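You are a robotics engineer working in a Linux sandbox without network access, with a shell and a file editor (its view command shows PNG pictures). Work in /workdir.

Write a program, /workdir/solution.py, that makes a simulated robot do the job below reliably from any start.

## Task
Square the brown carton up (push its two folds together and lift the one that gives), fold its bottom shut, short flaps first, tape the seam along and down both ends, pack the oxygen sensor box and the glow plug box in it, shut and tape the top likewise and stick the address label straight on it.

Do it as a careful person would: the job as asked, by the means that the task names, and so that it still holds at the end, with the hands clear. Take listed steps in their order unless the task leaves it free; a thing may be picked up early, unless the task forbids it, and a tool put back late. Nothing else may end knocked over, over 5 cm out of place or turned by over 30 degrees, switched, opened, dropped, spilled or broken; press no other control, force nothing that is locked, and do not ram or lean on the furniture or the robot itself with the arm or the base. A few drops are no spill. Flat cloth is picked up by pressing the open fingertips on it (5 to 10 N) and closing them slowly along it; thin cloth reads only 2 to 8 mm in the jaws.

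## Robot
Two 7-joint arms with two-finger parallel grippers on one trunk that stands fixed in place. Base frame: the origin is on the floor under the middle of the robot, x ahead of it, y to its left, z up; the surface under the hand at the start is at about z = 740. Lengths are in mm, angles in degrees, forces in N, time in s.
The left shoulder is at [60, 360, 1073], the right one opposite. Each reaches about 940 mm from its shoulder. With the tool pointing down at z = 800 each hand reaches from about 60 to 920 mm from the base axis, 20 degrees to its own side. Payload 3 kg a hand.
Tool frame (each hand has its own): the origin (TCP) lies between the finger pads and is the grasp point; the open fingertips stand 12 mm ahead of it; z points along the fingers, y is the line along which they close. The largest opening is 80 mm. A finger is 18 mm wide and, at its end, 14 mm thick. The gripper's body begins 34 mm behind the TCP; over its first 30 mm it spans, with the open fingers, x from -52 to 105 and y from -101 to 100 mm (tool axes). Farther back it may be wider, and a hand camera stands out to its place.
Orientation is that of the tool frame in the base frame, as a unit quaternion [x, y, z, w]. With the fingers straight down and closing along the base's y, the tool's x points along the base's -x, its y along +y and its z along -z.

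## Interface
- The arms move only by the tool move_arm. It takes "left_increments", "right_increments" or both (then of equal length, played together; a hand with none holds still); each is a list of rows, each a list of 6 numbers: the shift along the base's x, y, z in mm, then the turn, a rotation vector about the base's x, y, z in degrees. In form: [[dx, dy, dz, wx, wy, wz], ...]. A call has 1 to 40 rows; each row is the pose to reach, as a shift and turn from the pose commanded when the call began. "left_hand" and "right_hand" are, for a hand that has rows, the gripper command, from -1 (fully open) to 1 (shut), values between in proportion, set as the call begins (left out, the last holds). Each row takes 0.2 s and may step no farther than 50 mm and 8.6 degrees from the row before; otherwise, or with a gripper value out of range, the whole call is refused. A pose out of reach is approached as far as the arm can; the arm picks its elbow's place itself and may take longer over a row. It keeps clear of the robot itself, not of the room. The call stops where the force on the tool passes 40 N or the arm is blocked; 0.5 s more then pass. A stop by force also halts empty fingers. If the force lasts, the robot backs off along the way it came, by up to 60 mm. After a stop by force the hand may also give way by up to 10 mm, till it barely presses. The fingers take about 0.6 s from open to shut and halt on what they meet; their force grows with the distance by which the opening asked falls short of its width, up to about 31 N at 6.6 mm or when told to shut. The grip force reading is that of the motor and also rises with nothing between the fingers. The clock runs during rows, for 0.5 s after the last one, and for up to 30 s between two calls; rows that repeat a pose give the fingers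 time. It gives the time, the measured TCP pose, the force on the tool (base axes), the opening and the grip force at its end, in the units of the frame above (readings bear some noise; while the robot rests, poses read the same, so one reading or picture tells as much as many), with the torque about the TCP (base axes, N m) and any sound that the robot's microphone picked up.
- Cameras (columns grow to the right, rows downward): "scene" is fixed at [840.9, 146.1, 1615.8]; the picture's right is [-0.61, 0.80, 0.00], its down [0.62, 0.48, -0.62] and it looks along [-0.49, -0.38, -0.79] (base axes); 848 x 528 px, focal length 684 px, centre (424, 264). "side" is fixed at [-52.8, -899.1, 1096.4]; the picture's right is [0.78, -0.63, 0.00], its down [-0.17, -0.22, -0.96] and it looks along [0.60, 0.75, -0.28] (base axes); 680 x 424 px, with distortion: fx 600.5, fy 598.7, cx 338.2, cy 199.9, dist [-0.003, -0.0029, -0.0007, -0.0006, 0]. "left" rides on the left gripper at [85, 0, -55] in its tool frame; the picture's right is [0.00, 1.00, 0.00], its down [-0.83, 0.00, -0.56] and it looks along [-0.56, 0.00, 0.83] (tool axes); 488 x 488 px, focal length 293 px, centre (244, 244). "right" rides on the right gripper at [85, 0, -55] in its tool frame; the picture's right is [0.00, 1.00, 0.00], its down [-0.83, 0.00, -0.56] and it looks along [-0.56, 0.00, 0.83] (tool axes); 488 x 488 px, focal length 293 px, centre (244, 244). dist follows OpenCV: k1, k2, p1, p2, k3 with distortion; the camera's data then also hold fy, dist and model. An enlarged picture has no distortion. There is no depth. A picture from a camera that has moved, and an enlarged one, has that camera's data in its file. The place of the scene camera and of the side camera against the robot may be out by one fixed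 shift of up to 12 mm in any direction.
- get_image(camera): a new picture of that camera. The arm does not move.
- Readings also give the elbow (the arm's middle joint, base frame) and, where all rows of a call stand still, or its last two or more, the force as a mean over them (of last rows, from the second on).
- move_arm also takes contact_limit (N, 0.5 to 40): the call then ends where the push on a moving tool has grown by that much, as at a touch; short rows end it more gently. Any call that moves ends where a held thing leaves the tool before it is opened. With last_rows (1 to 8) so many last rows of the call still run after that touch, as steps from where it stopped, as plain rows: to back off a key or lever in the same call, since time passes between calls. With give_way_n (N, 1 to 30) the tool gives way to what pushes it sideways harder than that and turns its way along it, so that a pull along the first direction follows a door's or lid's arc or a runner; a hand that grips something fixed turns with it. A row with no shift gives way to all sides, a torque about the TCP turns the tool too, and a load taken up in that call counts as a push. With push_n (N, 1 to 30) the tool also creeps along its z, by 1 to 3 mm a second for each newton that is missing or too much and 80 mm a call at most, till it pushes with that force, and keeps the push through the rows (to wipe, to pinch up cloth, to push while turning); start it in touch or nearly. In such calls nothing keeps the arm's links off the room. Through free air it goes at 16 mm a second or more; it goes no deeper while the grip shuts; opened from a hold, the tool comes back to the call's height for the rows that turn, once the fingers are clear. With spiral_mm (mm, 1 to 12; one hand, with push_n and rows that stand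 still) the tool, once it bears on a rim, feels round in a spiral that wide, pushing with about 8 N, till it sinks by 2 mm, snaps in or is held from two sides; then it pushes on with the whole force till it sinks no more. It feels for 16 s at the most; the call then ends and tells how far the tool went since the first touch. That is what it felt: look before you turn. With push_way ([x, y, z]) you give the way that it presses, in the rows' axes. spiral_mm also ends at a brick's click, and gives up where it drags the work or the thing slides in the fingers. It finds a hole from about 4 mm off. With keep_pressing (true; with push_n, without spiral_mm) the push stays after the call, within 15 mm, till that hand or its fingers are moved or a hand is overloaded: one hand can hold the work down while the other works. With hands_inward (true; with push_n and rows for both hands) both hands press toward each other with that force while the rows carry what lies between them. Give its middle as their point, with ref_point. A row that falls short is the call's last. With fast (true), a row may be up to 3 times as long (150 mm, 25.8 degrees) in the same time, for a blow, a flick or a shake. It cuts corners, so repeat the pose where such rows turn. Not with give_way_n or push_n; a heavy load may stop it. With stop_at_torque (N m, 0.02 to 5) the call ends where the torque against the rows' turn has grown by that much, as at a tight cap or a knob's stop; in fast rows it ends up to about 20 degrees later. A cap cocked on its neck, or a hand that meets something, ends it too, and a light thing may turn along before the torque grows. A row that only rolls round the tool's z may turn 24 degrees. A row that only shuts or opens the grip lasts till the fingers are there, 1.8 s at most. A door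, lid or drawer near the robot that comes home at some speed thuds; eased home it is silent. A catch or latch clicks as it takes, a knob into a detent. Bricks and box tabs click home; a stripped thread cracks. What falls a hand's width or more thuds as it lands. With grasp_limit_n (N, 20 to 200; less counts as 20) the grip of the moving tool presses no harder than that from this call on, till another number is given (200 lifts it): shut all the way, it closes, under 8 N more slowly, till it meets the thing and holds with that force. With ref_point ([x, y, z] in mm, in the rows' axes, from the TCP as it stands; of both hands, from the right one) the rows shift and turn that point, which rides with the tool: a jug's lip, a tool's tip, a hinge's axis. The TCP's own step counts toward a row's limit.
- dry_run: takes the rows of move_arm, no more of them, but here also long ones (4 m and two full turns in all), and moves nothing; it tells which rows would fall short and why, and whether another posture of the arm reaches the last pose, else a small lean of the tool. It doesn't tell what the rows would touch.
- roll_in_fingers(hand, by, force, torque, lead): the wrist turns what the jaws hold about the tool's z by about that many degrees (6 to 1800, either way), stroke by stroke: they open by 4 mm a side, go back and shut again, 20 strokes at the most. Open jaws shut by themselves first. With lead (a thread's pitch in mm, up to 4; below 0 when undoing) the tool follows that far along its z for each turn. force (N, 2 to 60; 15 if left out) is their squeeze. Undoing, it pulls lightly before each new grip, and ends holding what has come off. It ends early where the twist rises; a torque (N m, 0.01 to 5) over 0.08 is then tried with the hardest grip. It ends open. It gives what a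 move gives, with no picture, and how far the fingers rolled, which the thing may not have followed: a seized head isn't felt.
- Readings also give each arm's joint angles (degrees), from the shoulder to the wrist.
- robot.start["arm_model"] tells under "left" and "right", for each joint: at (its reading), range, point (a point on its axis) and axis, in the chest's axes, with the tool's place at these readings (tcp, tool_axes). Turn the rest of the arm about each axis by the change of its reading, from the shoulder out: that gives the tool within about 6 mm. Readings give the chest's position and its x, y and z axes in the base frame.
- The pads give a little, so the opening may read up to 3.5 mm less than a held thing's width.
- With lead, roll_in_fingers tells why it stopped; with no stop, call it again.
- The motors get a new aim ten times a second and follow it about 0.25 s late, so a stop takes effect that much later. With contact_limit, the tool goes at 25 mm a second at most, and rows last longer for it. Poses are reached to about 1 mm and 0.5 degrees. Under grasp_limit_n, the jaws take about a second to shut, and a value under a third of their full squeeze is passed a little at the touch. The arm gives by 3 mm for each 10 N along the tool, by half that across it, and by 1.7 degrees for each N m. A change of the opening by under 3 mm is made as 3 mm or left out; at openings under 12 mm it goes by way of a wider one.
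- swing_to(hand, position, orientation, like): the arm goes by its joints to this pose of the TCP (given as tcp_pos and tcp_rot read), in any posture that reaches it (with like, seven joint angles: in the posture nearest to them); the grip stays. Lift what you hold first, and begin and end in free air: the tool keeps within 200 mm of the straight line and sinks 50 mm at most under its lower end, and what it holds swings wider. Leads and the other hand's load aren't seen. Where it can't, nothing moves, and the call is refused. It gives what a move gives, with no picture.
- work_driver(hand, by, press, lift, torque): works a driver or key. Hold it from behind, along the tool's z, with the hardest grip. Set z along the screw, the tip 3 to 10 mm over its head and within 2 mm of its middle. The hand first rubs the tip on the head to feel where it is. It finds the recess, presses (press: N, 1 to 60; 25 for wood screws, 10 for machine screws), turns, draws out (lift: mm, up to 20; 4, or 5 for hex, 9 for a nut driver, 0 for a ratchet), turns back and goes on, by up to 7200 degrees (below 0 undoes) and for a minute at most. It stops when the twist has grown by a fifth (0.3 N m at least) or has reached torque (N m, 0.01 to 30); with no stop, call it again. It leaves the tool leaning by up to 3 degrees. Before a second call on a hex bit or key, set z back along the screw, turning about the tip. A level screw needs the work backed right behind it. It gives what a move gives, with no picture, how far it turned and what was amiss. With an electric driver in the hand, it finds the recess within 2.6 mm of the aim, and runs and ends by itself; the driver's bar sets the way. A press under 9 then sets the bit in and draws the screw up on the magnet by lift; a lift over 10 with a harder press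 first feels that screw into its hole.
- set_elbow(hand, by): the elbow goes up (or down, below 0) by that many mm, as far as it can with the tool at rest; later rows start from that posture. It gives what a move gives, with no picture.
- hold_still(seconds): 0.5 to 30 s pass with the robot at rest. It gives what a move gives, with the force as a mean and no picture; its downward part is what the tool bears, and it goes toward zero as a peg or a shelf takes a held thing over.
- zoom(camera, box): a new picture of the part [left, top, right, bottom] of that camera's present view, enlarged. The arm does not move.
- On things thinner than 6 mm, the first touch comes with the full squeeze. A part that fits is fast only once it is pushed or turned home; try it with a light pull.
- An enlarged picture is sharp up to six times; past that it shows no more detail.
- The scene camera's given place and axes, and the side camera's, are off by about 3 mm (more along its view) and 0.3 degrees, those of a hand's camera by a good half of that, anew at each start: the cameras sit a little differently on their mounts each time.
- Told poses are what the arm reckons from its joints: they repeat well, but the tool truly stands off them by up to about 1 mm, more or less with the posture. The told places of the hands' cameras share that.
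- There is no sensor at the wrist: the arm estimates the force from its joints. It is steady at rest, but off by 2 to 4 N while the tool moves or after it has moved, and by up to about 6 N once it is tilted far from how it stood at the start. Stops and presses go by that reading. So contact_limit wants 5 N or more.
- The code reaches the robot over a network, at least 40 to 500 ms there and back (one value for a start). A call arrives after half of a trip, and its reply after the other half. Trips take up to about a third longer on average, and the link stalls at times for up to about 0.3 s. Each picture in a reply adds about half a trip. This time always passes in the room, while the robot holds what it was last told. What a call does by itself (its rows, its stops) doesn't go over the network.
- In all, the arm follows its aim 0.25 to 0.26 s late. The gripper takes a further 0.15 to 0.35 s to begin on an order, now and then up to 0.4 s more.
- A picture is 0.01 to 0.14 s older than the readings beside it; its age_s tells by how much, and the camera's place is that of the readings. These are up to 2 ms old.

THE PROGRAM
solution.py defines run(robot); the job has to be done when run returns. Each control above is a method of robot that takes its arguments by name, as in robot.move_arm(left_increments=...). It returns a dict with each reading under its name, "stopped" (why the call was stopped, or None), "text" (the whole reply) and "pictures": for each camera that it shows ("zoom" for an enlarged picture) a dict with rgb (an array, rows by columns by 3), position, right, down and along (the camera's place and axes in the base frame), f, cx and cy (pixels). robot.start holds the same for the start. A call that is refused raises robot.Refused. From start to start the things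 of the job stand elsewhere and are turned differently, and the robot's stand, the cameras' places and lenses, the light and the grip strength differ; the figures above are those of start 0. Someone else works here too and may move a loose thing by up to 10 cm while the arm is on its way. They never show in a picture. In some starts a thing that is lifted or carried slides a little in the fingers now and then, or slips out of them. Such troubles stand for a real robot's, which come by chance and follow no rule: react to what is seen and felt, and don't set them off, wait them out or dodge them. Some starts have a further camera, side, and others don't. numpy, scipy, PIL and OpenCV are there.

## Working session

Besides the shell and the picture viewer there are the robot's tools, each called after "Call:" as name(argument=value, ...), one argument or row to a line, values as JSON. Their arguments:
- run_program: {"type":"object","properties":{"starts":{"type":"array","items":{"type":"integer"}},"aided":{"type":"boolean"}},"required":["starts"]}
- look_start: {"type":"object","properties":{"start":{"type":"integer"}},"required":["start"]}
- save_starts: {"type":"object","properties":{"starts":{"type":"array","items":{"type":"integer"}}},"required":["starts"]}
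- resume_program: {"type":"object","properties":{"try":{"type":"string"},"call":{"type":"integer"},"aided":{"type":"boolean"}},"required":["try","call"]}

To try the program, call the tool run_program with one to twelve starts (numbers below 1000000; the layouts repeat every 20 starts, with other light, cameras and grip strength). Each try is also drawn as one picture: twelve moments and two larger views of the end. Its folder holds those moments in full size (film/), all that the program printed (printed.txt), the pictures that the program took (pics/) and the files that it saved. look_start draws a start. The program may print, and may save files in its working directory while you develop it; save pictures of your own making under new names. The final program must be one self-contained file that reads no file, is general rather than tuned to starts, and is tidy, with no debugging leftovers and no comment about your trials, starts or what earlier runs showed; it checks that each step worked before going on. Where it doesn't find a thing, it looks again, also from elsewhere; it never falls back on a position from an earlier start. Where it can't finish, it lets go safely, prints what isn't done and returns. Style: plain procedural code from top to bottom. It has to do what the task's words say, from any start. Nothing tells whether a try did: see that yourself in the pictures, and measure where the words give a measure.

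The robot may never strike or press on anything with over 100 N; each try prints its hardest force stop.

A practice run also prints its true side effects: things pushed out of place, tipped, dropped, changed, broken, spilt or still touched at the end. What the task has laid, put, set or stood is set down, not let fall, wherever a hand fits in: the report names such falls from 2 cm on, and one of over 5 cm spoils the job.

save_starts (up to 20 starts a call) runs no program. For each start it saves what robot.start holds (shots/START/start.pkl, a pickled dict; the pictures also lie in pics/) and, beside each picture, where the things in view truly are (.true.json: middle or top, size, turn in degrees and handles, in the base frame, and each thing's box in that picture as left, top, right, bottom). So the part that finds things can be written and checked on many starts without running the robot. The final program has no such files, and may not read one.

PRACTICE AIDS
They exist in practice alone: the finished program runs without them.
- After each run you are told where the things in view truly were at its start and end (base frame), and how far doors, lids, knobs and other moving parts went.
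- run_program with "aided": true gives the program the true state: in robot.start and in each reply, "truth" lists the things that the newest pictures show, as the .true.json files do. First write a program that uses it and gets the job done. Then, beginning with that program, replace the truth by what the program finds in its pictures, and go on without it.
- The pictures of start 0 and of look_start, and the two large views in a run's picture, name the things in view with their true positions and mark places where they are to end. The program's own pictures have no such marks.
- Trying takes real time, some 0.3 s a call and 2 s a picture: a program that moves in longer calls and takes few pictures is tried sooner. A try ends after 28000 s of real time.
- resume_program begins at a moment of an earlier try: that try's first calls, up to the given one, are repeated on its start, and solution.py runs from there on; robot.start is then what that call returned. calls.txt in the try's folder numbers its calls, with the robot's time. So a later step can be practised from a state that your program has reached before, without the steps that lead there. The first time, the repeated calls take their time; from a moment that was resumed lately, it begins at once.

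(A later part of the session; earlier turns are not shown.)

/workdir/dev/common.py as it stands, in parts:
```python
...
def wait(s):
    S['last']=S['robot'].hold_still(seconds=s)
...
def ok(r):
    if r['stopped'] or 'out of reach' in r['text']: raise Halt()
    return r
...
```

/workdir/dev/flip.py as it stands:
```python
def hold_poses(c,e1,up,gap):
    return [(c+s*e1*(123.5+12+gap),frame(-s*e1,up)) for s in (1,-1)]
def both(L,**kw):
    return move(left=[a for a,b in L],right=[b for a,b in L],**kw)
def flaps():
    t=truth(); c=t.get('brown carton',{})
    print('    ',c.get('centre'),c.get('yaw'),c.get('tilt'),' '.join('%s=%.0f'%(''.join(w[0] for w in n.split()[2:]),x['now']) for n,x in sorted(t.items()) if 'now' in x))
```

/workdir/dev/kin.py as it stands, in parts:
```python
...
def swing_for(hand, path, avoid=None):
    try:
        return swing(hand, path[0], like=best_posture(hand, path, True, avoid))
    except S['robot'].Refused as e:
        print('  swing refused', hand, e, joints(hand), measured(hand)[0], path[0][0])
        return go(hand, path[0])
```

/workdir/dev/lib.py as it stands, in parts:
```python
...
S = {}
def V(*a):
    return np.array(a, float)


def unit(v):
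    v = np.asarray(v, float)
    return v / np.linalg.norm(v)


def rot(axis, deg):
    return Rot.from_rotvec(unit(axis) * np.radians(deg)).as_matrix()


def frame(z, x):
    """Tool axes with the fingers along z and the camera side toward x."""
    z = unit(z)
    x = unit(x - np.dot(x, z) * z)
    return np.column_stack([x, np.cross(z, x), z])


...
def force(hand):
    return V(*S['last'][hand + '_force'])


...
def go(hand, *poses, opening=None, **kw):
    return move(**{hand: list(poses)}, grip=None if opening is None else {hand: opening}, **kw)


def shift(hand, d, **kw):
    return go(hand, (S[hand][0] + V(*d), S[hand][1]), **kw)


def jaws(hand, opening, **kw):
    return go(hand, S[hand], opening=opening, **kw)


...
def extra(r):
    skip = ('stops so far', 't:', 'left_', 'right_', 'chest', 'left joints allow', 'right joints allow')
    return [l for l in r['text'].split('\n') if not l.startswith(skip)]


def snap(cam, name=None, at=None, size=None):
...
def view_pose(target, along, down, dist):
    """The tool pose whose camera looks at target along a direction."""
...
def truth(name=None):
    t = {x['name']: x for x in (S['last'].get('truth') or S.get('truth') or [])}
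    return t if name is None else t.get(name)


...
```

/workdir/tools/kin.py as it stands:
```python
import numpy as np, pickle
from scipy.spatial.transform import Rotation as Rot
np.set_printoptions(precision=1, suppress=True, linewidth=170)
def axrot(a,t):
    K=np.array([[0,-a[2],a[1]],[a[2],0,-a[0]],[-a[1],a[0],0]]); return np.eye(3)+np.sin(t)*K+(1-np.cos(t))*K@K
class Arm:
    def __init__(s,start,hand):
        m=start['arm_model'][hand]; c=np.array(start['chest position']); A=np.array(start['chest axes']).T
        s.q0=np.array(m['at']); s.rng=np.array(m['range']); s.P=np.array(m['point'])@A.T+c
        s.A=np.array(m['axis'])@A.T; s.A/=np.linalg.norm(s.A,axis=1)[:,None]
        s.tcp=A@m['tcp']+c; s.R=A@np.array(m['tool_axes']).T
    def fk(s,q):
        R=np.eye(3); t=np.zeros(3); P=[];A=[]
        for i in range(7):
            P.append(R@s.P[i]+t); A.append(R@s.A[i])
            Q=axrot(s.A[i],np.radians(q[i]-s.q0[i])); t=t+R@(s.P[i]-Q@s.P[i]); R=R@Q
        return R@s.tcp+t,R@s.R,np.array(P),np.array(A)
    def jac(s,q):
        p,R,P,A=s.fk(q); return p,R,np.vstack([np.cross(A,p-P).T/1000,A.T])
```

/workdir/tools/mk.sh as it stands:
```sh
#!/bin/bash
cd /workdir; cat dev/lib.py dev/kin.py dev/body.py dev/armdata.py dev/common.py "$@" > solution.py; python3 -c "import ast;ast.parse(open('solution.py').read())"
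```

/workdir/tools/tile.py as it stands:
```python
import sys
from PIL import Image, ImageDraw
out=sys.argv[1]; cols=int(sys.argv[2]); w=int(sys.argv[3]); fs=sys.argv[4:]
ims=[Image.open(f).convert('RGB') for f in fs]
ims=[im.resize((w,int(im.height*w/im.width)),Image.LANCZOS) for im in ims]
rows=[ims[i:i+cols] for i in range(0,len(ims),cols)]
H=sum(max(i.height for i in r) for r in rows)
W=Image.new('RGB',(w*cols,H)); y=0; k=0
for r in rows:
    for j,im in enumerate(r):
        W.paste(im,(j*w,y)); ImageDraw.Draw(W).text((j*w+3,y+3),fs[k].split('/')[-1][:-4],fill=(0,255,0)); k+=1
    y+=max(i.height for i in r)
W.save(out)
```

Call:
run_program(
  starts=[12],
  aided=true,
)

```text
start 12: the program ran to its end; ended at 27 s after 20 calls; force stops 0; side effects: order label is still touched; picture: runs/044_start12/film.png
truly, at the start (base frame, mm): oxygen sensor box middle [313.0, -8.0, 760.0], turned -40.0 degrees; brown carton inside top [332.0, -262.0, 828.0], turned -83.0 degrees; glow plug box middle [445.0, 140.0, 757.0], turned -141.0 degrees; address label middle [548.0, -33.0, 815.0], turned -73.0 degrees; label feeder middle [573.0, -26.0, 777.0], turned -73.0 degrees; brown carton back top flap middle [489.0, -414.0, 752.0], turned to 0.0 degrees (shut 90.0, open 0.0); brown carton back wall middle [396.0, -425.0, 752.0], turned to 178.0 degrees (shut 90.0, open 0.0); brown carton right top flap middle [490.0, -449.0, 745.0], turned to -0.0 degrees (shut 90.0, open 0.0); brown carton right wall middle [400.0, -460.0, 745.0], turned to 2.0 degrees (shut 90.0, open 0.0); brown carton front top flap middle [469.0, -245.0, 742.0], turned to 0.0 degrees (shut 90.0, open 0.0); brown carton left top flap middle [461.0, -211.0, 749.0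], turned to 0.0 degrees (shut 90.0, open 0.0); brown carton left wall middle [372.0, -221.0, 749.0], turned to 2.0 degrees (shut 90.0, open 0.0); brown carton back bottom flap middle [303.0, -436.0, 752.0], turned to 0.0 degrees (shut 90.0, open 0.0); brown carton right bottom flap middle [311.0, -470.0, 745.0], turned to -0.0 degrees (shut 90.0, open 0.0); brown carton front bottom flap middle [283.0, -267.0, 742.0], turned to 0.0 degrees (shut 90.0, open 0.0); brown carton left bottom flap middle [283.0, -232.0, 749.0], turned to 0.0 degrees (shut 90.0, open 0.0)
truly, at the end (base frame, mm): oxygen sensor box middle [313.0, -8.0, 760.0], turned -40.0 degrees; brown carton inside top [332.0, -262.0, 828.0], turned -83.0 degrees; glow plug box middle [445.0, 140.0, 757.0], turned -141.0 degrees; address label middle [493.0, -50.0, 889.0], turned -73.0 degrees; brown carton front top flap middle [469.0, -245.0, 742.0], turned to 0.0 degrees (shut 90.0, open 0.0); brown carton left top flap middle [461.0, -211.0, 749.0], turned to 0.0 degrees (shut 90.0, open 0.0); label feeder middle [573.0, -26.0, 777.0], turned -73.0 degrees; brown carton back top flap middle [489.0, -414.0, 752.0], turned to 0.0 degrees (shut 90.0, open 0.0); brown carton left wall middle [372.0, -221.0, 749.0], turned to 2.0 degrees (shut 90.0, open 0.0); leaflet middle [776.0, -371.0, 873.0], turned -90.0 degrees; brown carton right top flap middle [490.0, -449.0, 745.0], turned to -0.0 degrees (shut 90.0, open 0.0); brown carton back wall middle [396.0, -425.0, 752.0], turned to 178.0 degrees (shut 90.0, open 0.0); brown carton right wall middle [400.0, -460.0, 745.0], turned to 2.0 degrees (shut 90.0, open 0.0); brown carton left bottom flap middle [283.0, -232.0, 749.0], turned to 0.0 degrees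 (shut 90.0, open 0.0); brown carton front bottom flap middle [283.0, -267.0, 742.0], turned to 0.0 degrees (shut 90.0, open 0.0); brown carton back bottom flap middle [303.0, -436.0, 752.0], turned to 0.0 degrees (shut 90.0, open 0.0)
truly, parts that move: brown carton back top flap turns from 90 (shut) to 0 (open) degrees: 0 at the start, 0 to 0 on the way, 0 at the end; brown carton back wall turns from 90 (shut) to 0 (open) degrees: 178 at the start, 178 to 178 on the way, 178 at the end; brown carton right top flap turns from 90 (shut) to 0 (open) degrees: -0 at the start, -0 to -0 on the way, -0 at the end; brown carton right wall turns from 90 (shut) to 0 (open) degrees: 2 at the start, 2 to 2 on the way, 2 at the end; brown carton front top flap turns from 90 (shut) to 0 (open) degrees: 0 at the start, 0 to 0 on the way, 0 at the end; brown carton left top flap turns from 90 (shut) to 0 (open) degrees: 0 at the start, 0 to 0 on the way, 0 at the end; brown carton left wall turns from 90 (shut) to 0 (open) degrees: 2 at the start, 2 to 2 on the way, 2 at the end; brown carton back bottom flap turns from 90 (shut) to 0 (open) degrees: 0 at the start, 0 to 0 on the way, 0 at the end
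    right score 5.7 miss 0.0 room 0 [ -8.  46.  -7. 105.  69. 114.  25.] -> [ -8.  46.  -7. 105.  69. 114.  25.]
    left score 10.7 miss 0.0 room 0 [ 29.  16.  27. 125. -73.  52.  36.] -> [ 30.  22.  26. 124. -78.  52.  41.]
at F [-0.3  1.6  1.1] o 36.0 [] [('address label', [548.0, -33.0, 815.0], -73.0, 0, [76.0, 114.0, 0.0])] [573.0, -26.0, 777.0]
shut F [ 2.8  5.3 14.3] o 11.9 [] [('address label', [548.0, -33.0, 817.0], -73.0, 0, [76.0, 114.0, 0.0])] [573.0, -26.0, 777.0]
up0 F [1.6 4.6 9. ] o 6.8 [] [('address label', [549.0, -33.0, 821.0], -73.0, 0, [76.0, 114.0, 0.0])] [573.0, -26.0, 777.0]
up1 F [3.3 3.9 2.4] o 0.3 [] [('address label', [534.0, -37.0, 841.0], -73.0, 44, [76.0, 114.0, 0.0])] [573.0, -26.0, 777.0]
up2 F [ 2.1  2.9 -2.5] o 0.3 [] [('address label', [530.0, -38.0, 840.0], -73.0, 25, [76.0, 114.0, 0.0])] [573.0, -26.0, 777.0]
up3 F [ 0.5  2.  -1.8] o 0.3 [] [('address label', [508.0, -44.0, 855.0], -73.0, 45, [76.0, 114.0, 0.0])] [573.0, -26.0, 777.0]
up4 F [ 0.   1.9 -1.6] o 0.3 [] [('address label', [493.0, -50.0, 889.0], -73.0, 55, [76.0, 114.0, 0.0])] [573.0, -26.0, 777.0]
```

```bash
cd /workdir; d=$(ls -d runs/* | tail -1); python3 tools/tile.py out/t.png 3 480 $d/v*.png
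```

```text
(no output)
```

View /workdir/out/t.png

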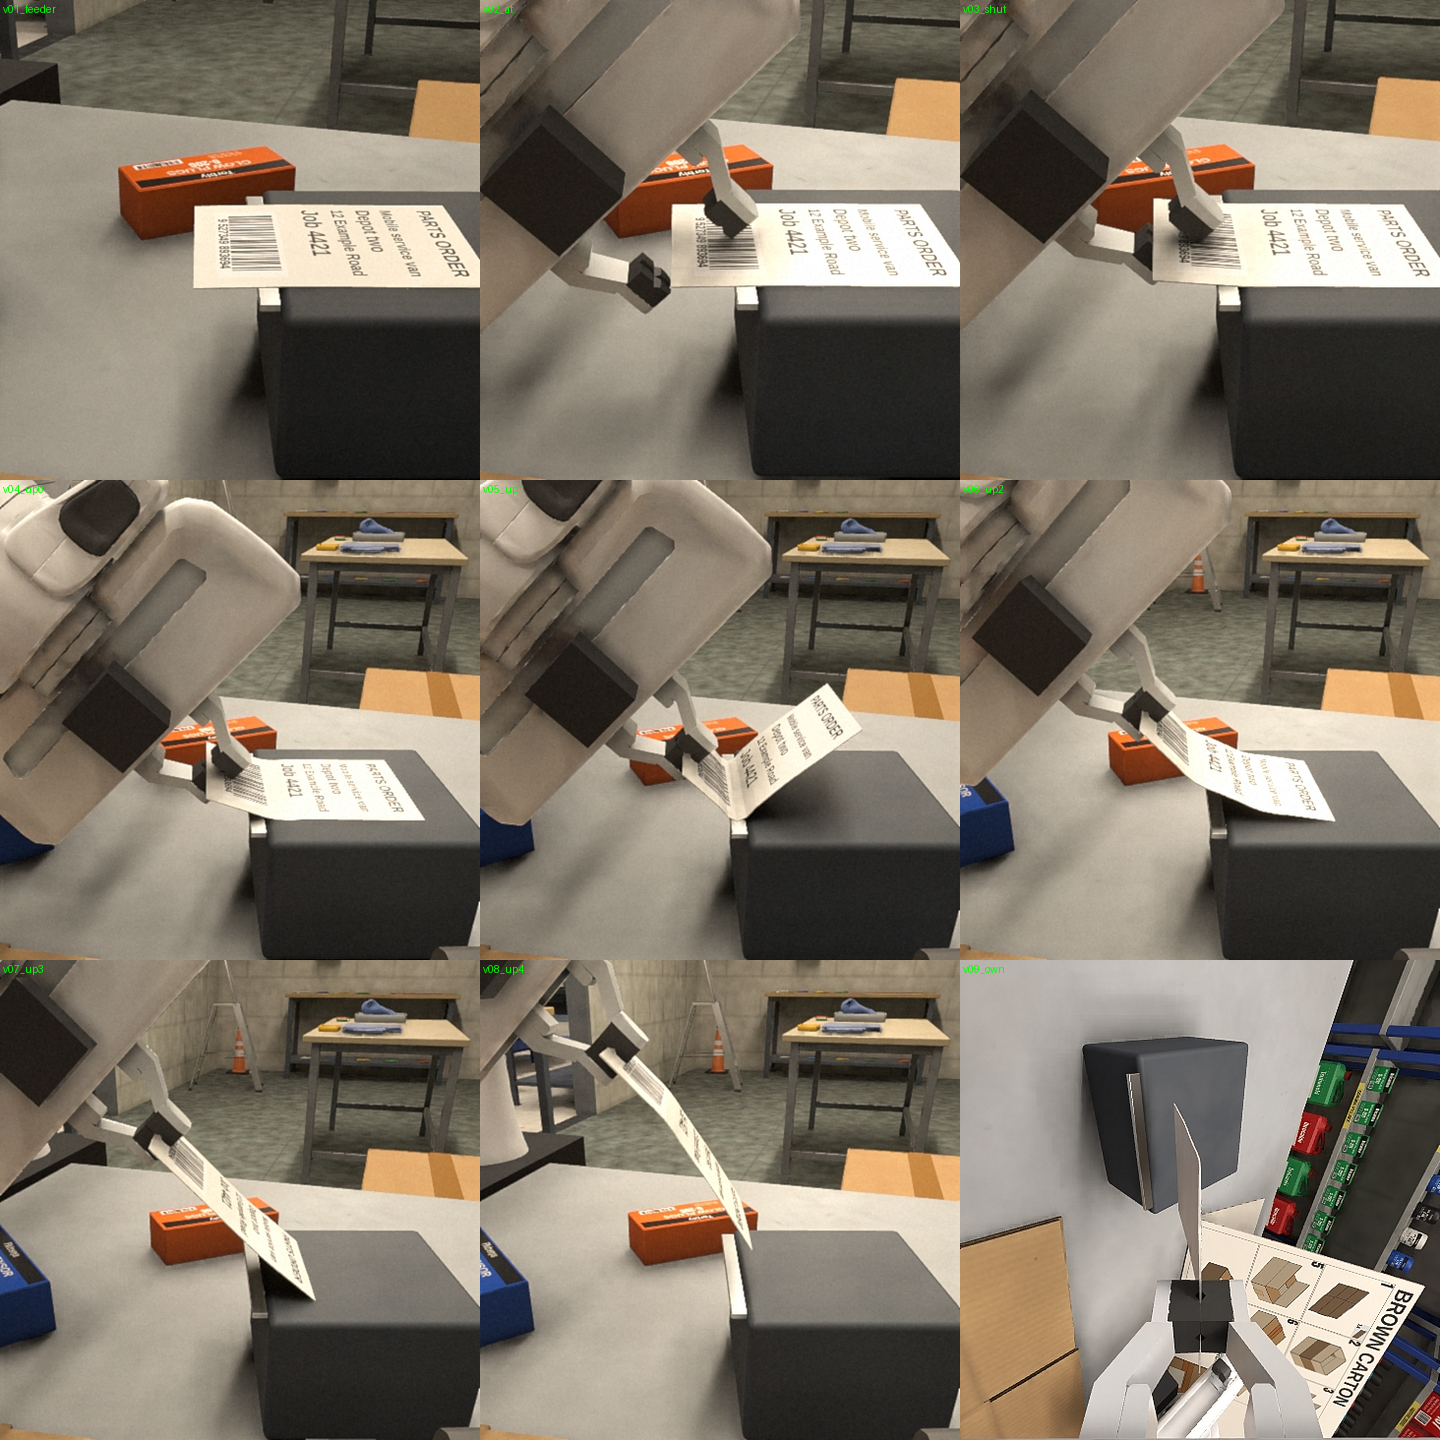

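```bash
cd /workdir; cat > dev/e22.py <<'EOF'
def lab(tag):
    t=truth(); print(tag,'F',force('left'),'o',S['last']['left_opening'],extra(S['last']),[(x['centre'],x['yaw'],x['tilt']) for n,x in t.items() if 'address' in n])
def main(robot):
    d=rot(Z,17)@X; side=np.cross(Z,d)
    def P(at,p):
        z=d*np.cos(np.radians(p))-Z*np.sin(np.radians(p)); return at,frame(z,side)
    E=V(360,-230,750.5)
    go('right',view_pose(E+d*50,unit(side*0.9-Z*0.4),-Z,330))
    look=lambda n:(snap('right',n,at=E+d*45+Z*25,size=210),lab(n))
    def A(p,q,dz=0):
        back=lambda a:-d*np.cos(np.radians(a))+Z*np.sin(np.radians(a))
        return P(E+d*114+back(q)*76+back(p)*33+Z*dz,p)
    ok(go('left',A(45,57,100)));ok(go('left',A(45,57,10),step=15)); look('above')
    ok(go('left',A(45,50,-1),A(50,35,-1),step=4)); look('touch')
    ok(go('left',A(55,20,-1),A(62,0,0),step=4)); look('flat')
    ok(go('left',A(62,0,-3),step=2)); look('press')
    jaws('left',24); wait(1); look('open')
    for k in range(4):
        ok(shift('left',-d*12+Z*(0 if k<2 else 8),step=3)); look('back%d'%k)
EOF
tools/mk.sh dev/flip.py dev/e22.py
```

```text
(no output)
```

Call:
resume_program(
  try="044_start12",
  call=20,
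  aided=true,
)

```text
start 12: the program ran to its end; ended at 56 s after 21 calls; force stops 0; side effects: order label is still touched; picture: runs/045_start12/film.png
truly, at the start (base frame, mm): oxygen sensor box middle [313.0, -8.0, 760.0], turned -40.0 degrees; brown carton inside top [332.0, -262.0, 828.0], turned -83.0 degrees; glow plug box middle [445.0, 140.0, 757.0], turned -141.0 degrees; address label middle [548.0, -33.0, 815.0], turned -73.0 degrees; label feeder middle [573.0, -26.0, 777.0], turned -73.0 degrees; brown carton back top flap middle [489.0, -414.0, 752.0], turned to 0.0 degrees (shut 90.0, open 0.0); brown carton back wall middle [396.0, -425.0, 752.0], turned to 178.0 degrees (shut 90.0, open 0.0); brown carton right top flap middle [490.0, -449.0, 745.0], turned to -0.0 degrees (shut 90.0, open 0.0); brown carton right wall middle [400.0, -460.0, 745.0], turned to 2.0 degrees (shut 90.0, open 0.0); brown carton front top flap middle [469.0, -245.0, 742.0], turned to 0.0 degrees (shut 90.0, open 0.0); brown carton left top flap middle [461.0, -211.0, 749.0], turned to 0.0 degrees (shut 90.0, open 0.0); brown carton left wall middle [372.0, -221.0, 749.0], turned to 2.0 degrees (shut 90.0, open 0.0); brown carton back bottom flap middle [303.0, -436.0, 752.0], turned to 0.0 degrees (shut 90.0, open 0.0); brown carton right bottom flap middle [311.0, -470.0, 745.0], turned to -0.0 degrees (shut 90.0, open 0.0); brown carton front bottom flap middle [283.0, -267.0, 742.0], turned to 0.0 degrees (shut 90.0, open 0.0); brown carton left bottom flap middle [283.0, -232.0, 749.0], turned to 0.0 degrees (shut 90.0, open 0.0)
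truly, at the end (base frame, mm): oxygen sensor box middle [313.0, -8.0, 760.0], turned -40.0 degrees; brown carton inside top [292.0, -294.0, 830.0], turned -64.0 degrees; glow plug box middle [445.0, 140.0, 757.0], turned -141.0 degrees; address label middle [365.0, -211.0, 769.0], turned -54.0 degrees; brown carton left wall middle [316.0, -242.0, 750.0], turned to 2.0 degrees (shut 90.0, open 0.0); brown carton left top flap middle [397.0, -202.0, 751.0], turned to -0.7 degrees (shut 90.0, open 0.0); brown carton front top flap middle [416.0, -232.0, 743.0], turned to 0.0 degrees (shut 90.0, open 0.0); brown carton back top flap middle [491.0, -384.0, 751.0], turned to 0.0 degrees (shut 90.0, open 0.0); brown carton right wall middle [422.0, -457.0, 744.0], turned to 2.0 degrees (shut 90.0, open 0.0); brown carton back wall middle [406.0, -426.0, 751.0], turned to 178.0 degrees (shut 90.0, open 0.0); brown carton left bottom flap middle [235.0, -281.0, 750.0], turned to 0.0 degrees (shut 90.0, open 0.0); brown carton front bottom flap middle [247.0, -314.0, 743.0], turned to 0.0 degrees (shut 90.0, open 0.0); brown carton right bottom flap middle [341.0, -497.0, 744.0], turned to -0.0 degrees (shut 90.0, open 0.0); brown carton back bottom flap middle [322.0, -467.0, 751.0], turned to 0.0 degrees (shut 90.0, open 0.0); red tape gun middle [412.0, -679.0, 769.0], turned -5.0 degrees; leaflet middle [776.0, -371.0, 873.0], turned -90.0 degrees
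truly, parts that move: brown carton back top flap turns from 90 (shut) to 0 (open) degrees: 0 at the start, 0 to 0 on the way, 0 at the end; brown carton back wall turns from 90 (shut) to 0 (open) degrees: 178 at the start, 178 to 178 on the way, 178 at the end; brown carton right top flap turns from 90 (shut) to 0 (open) degrees: -0 at the start, -0 to -0 on the way, -0 at the end; brown carton right wall turns from 90 (shut) to 0 (open) degrees: 2 at the start, 2 to 2 on the way, 2 at the end; brown carton front top flap turns from 90 (shut) to 0 (open) degrees: 0 at the start, 0 to 0 on the way, 0 at the end; brown carton left top flap turns from 90 (shut) to 0 (open) degrees: 0 at the start, -1.4 to 0 on the way, -0.7 at the end; brown carton left wall turns from 90 (shut) to 0 (open) degrees: 2 at the start, 2 to 2 on the way, 2 at the end; brown carton back bottom flap turns from 90 (shut) to 0 (open) degrees: 0 at the start, 0 to 0 on the way, 0 at the end
  stopped: stopped in row 6 (right hand): the arm was blocked (hand on something outside); the commanded pose is now the measured one
above F [-0.4  2.6  2.3] o 0.3 ['hardest press of base, trunk or arm so far: 63 N'] [([440.0, -206.0, 801.0], -73.0, 56)]
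touch F [0.5 1.4 1.7] o 0.3 ['hardest press of base, trunk or arm so far: 63 N'] [([432.0, -207.0, 783.0], -73.0, 36)]
flat F [-1.6  5.2 11.8] o 0.3 ['hardest press of base, trunk or arm so far: 63 N'] [([427.0, -210.0, 767.0], -73.0, 2)]
press F [-3.6  7.7 17. ] o 0.7 ['hardest press of base, trunk or arm so far: 63 N'] [([427.0, -210.0, 767.0], -73.0, 2)]
open F [-1.6  2.7  0.4] o 24.3 ['hardest press of base, trunk or arm so far: 63 N'] [([420.0, -211.0, 764.0], -72.0, 1)]
back0 F [1.6 3.4 0.2] o 24.3 ['hardest press of base, trunk or arm so far: 63 N'] [([411.0, -211.0, 761.0], -70.0, 1)]
back1 F [0.8 4.  0.5] o 24.5 ['hardest press of base, trunk or arm so far: 63 N'] [([398.0, -211.0, 760.0], -66.0, 1)]
back2 F [0.2 3.4 0. ] o 24.5 ['hardest press of base, trunk or arm so far: 63 N'] [([382.0, -210.0, 764.0], -61.0, 1)]
back3 F [ 0.5  1.9 -1.2] o 24.3 ['hardest press of base, trunk or arm so far: 63 N'] [([365.0, -211.0, 769.0], -54.0, 1)]
```

```bash
cd /workdir; d=$(ls -d runs/* | tail -1); python3 tools/tile.py out/t.png 3 400 $d/v*.png
```

```text
(no output)
```

View /workdir/out/t.png

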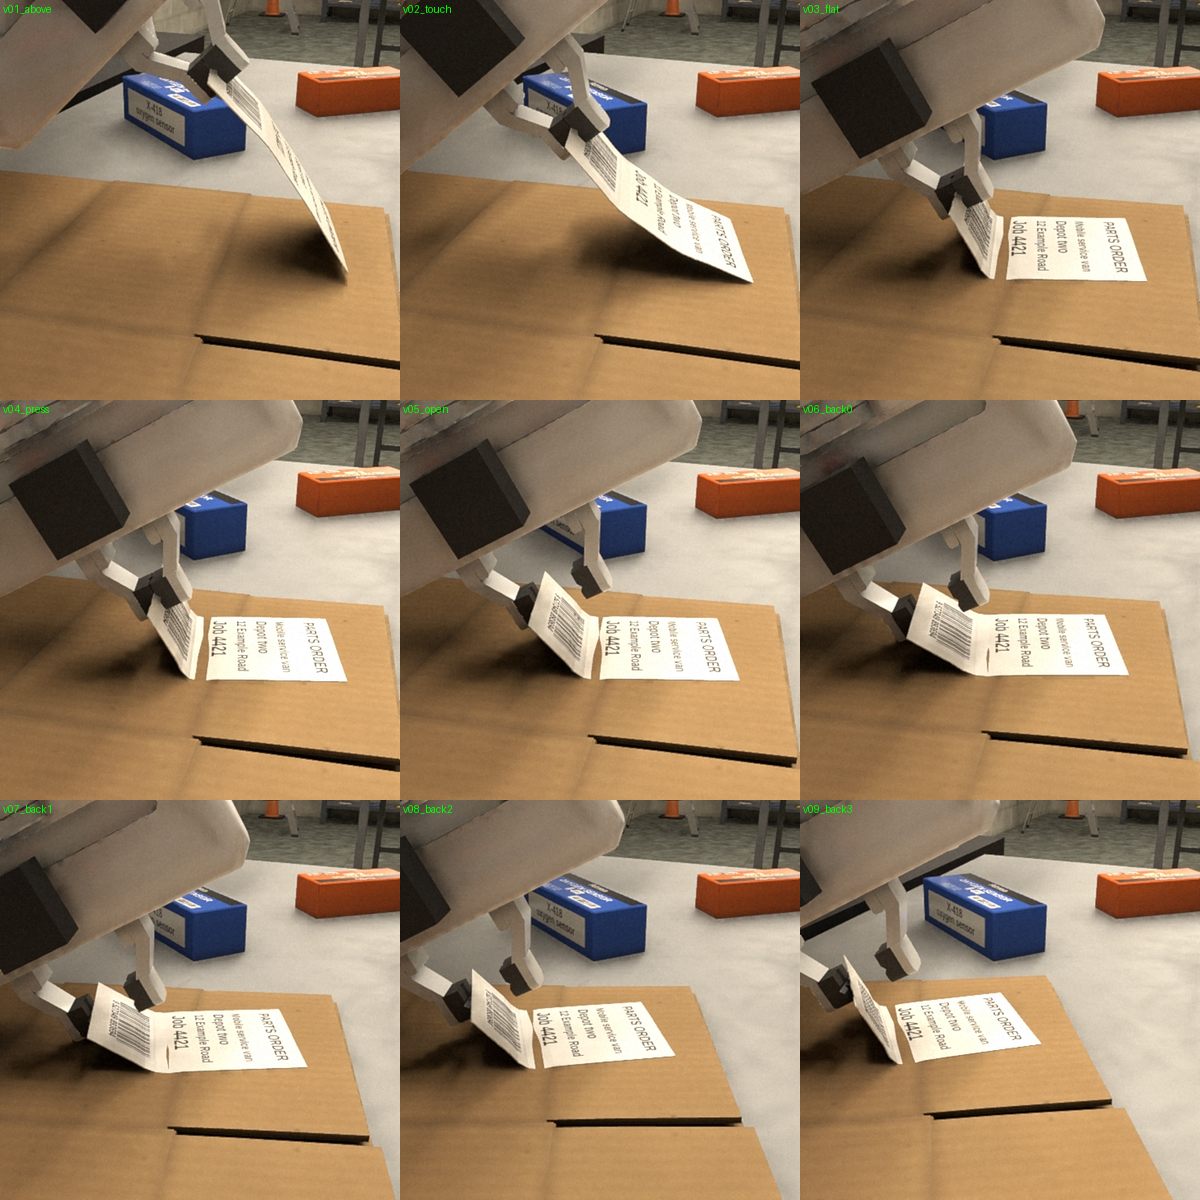

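```bash
cd /workdir; cat > dev/e23.py <<'EOF'
def lab(tag):
    t=truth(); print(tag,'F',force('left'),'Fr',force('right'),'o',S['last']['left_opening'],extra(S['last'])[1:],[(x['centre'],x['yaw'],x['tilt']) for n,x in t.items() if 'address' in n])
def main(robot):
    d=rot(Z,30)@X; side=np.cross(Z,d)
    H=lambda z:(V(440,-370,z+12),frame(-Z,-Y))
    ok(shift('right',(0,0,120)))
    swing_for('right',[H(900),H(750)])
    ok(go('right',H(765),opening=40)); go('right',H(735),step=3,contact_limit=12); lab('hold')
    ok(shift('left',(0,0,-12),step=3)); lab('low')
    for k in range(7):
        ok(shift('left',-d*4,step=3)); lab('back%d'%k)
    ok(shift('left',-d*20+Z*10,step=3)); lab('off')
    ok(shift('left',Z*150)); ok(go('right',H(900)))
    L=truth('address label'); c=V(*L['centre']); 
    go('left',view_pose(c,unit(-side*0.7-Z*0.7),-Z,300)); snap('left','free',at=c,size=200); lab('free')
    d=rot(Z,L['yaw']+90)@X
    c[2]=750
    for u in (-40,0,40):
        p=lambda z:(c+d*u+Z*(z+12),frame(-Z,-d))
        ok(go('right',p(50),opening=20)); go('right',p(-10),step=4,contact_limit=6); lab('press'); ok(go('right',p(50),step=10))
        ok(go('right',p(120))); snap('left','pressed',at=c,size=200); lab('after')
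EOF
tools/mk.sh dev/flip.py dev/e23.py
```

```text
(no output)
```

Call:
resume_program(
  try="045_start12",
  call=41,
  aided=true,
)

```text
start 12: the program ran to its end; ended at 77 s after 13 calls; force stops 0; side effects: order carton back is still touched; picture: runs/046_start12/film.png
truly, at the start (base frame, mm): oxygen sensor box middle [313.0, -8.0, 760.0], turned -40.0 degrees; brown carton inside top [332.0, -262.0, 828.0], turned -83.0 degrees; glow plug box middle [445.0, 140.0, 757.0], turned -141.0 degrees; address label middle [548.0, -33.0, 815.0], turned -73.0 degrees; label feeder middle [573.0, -26.0, 777.0], turned -73.0 degrees; brown carton back top flap middle [489.0, -414.0, 752.0], turned to 0.0 degrees (shut 90.0, open 0.0); brown carton back wall middle [396.0, -425.0, 752.0], turned to 178.0 degrees (shut 90.0, open 0.0); brown carton right top flap middle [490.0, -449.0, 745.0], turned to -0.0 degrees (shut 90.0, open 0.0); brown carton right wall middle [400.0, -460.0, 745.0], turned to 2.0 degrees (shut 90.0, open 0.0); brown carton front top flap middle [469.0, -245.0, 742.0], turned to 0.0 degrees (shut 90.0, open 0.0); brown carton left top flap middle [461.0, -211.0, 749.0], turned to 0.0 degrees (shut 90.0, open 0.0); brown carton left wall middle [372.0, -221.0, 749.0], turned to 2.0 degrees (shut 90.0, open 0.0); brown carton back bottom flap middle [303.0, -436.0, 752.0], turned to 0.0 degrees (shut 90.0, open 0.0); brown carton right bottom flap middle [311.0, -470.0, 745.0], turned to -0.0 degrees (shut 90.0, open 0.0); brown carton front bottom flap middle [283.0, -267.0, 742.0], turned to 0.0 degrees (shut 90.0, open 0.0); brown carton left bottom flap middle [283.0, -232.0, 749.0], turned to 0.0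 degrees (shut 90.0, open 0.0)
truly, at the end (base frame, mm): oxygen sensor box middle [313.0, -8.0, 760.0], turned -40.0 degrees; brown carton inside top [294.0, -290.0, 828.0], turned -65.0 degrees; glow plug box middle [445.0, 140.0, 757.0], turned -141.0 degrees; address label middle [361.0, -215.0, 751.0], turned -55.0 degrees; brown carton left wall middle [319.0, -239.0, 749.0], turned to 2.0 degrees (shut 90.0, open 0.0); brown carton back top flap middle [491.0, -385.0, 751.0], turned to 0.3 degrees (shut 90.0, open 0.0); brown carton back wall middle [406.0, -425.0, 752.0], turned to 178.0 degrees (shut 90.0, open 0.0); brown carton left bottom flap middle [238.0, -277.0, 749.0], turned to 0.0 degrees (shut 90.0, open 0.0); brown carton front bottom flap middle [249.0, -311.0, 742.0], turned to 0.0 degrees (shut 90.0, open 0.0); brown carton right wall middle [421.0, -457.0, 745.0], turned to 2.0 degrees (shut 90.0, open 0.0); brown carton left top flap middle [401.0, -201.0, 749.0], turned to -0.4 degrees (shut 90.0, open 0.0); brown carton front top flap middle [419.0, -231.0, 742.0], turned to 0.0 degrees (shut 90.0, open 0.0); brown carton back bottom flap middle [321.0, -464.0, 752.0], turned to 0.0 degrees (shut 90.0, open 0.0); brown carton right bottom flap middle [340.0, -495.0, 745.0], turned to -0.0 degrees (shut 90.0, open 0.0); red tape gun middle [412.0, -679.0, 769.0], turned -5.0 degrees; leaflet middle [776.0, -371.0, 873.0], turned -90.0 degrees
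truly, parts that move: brown carton back top flap turns from 90 (shut) to 0 (open) degrees: 0 at the start, 0 to 0.3 on the way, 0.3 at the end; brown carton back wall turns from 90 (shut) to 0 (open) degrees: 178 at the start, 178 to 178 on the way, 178 at the end; brown carton right top flap turns from 90 (shut) to 0 (open) degrees: -0 at the start, -0 to -0 on the way, -0 at the end; brown carton right wall turns from 90 (shut) to 0 (open) degrees: 2 at the start, 2 to 2 on the way, 2 at the end; brown carton front top flap turns from 90 (shut) to 0 (open) degrees: 0 at the start, 0 to 0 on the way, 0 at the end; brown carton left top flap turns from 90 (shut) to 0 (open) degrees: 0 at the start, -1.4 to 0 on the way, -0.4 at the end; brown carton left wall turns from 90 (shut) to 0 (open) degrees: 2 at the start, 2 to 2 on the way, 2 at the end; brown carton back bottom flap turns from 90 (shut) to 0 (open) degrees: 0 at the start, 0 to 0 on the way, 0 at the end
    right score 10.4 miss 0.0 room 0 [ -1. -12.  -1. 159.  -0.  32. -91.] -> [ -1.  19.  -0. 157.   1.   4. -92.]
  stopped: stopped in row 7 (right hand): the force on the tool changed by as much as was asked; the commanded pose now lies on the row's line, as far along as the tool got
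hold F [-0.2  2.5 -0.3] Fr [ 0.6  0.7 -0.8] o 24.3 ["stopped in row 7 (right hand): the force on the tool changed by as much as was asked; the commanded pose now lies on the row's line, as far along as the tool got"] [([366.0, -211.0, 768.0], -55.0, 5)]
low F [0.1 1.8 1. ] Fr [ 0.7  1.3 -1.5] o 24.3 [] [([372.0, -211.0, 763.0], -58.0, 1)]
back0 F [ 1.4  3.1 -1.4] Fr [ 0.6  0.9 -0.8] o 24.3 [] [([368.0, -212.0, 763.0], -56.0, 1)]
back1 F [ 1.   3.6 -1.7] Fr [ 0.8  1.2 -1.3] o 24.3 [] [([364.0, -213.0, 763.0], -55.0, 1)]
back2 F [ 0.5  3.5 -1. ] Fr [ 0.7  1.  -0.9] o 24.3 [] [([363.0, -213.0, 761.0], -55.0, 1)]
back3 F [ 0.1  3.1 -0.6] Fr [ 0.7  1.2 -0.7] o 24.3 [] [([362.0, -214.0, 759.0], -55.0, 1)]
back4 F [ 0.5  3.7 -0.1] Fr [ 0.7  1.2 -0.7] o 24.3 [] [([361.0, -215.0, 751.0], -55.0, 1)]
back5 F [ 0.8  3.1 -0.6] Fr [ 0.7  0.9 -1. ] o 24.3 [] [([361.0, -215.0, 751.0], -55.0, 1)]
back6 F [ 0.2  2.8 -1.2] Fr [ 0.6  1.7 -1.2] o 24.3 [] [([361.0, -215.0, 751.0], -55.0, 1)]
  short left [ 301.1 -257.8  786.9] [ 294.  -261.5  790.8] ['left hand out of reach, approached as far as the arm can: row 6 (row 6: the arm would meet the other arm; short by 4.0 mm and 0.0 degrees)', 'hardest press of base, trunk or arm so far: 63 N']
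HALT
halt t=76 | l p[ 301. -258.  787.] F[-1.1  1.6 -1.3] o24.3 | r p[ 440. -370.  765.] F[ 0.6  1.  -1.3] o40.0 ['left hand out of reach, approached as far as the arm can: row 6 (row 6: the arm would meet the other arm; short by 4.0 mm and 0.0 degrees)', 'hardest press of base, trunk or arm so far: 63 N']
     None None None bbf=0 btf=0 bw=178 fbf=0 ftf=0 lbf=0 ltf=-0 lw=2 rbf=-0 rtf=-0 rw=2
```

```bash
cd /workdir; d=$(ls -d runs/* | tail -1); python3 tools/tile.py out/t.png 4 380 $d/v*.png
```

```text
Traceback (most recent call last):
  File "/workdir/tools/tile.py", line 4, in <module>
    ims=[Image.open(f).convert('RGB') for f in fs]
         ~~~~~~~~~~^^^
FileNotFoundError: [Errno 2] No such file or directory: 'runs/046_start12/v*.png'
```

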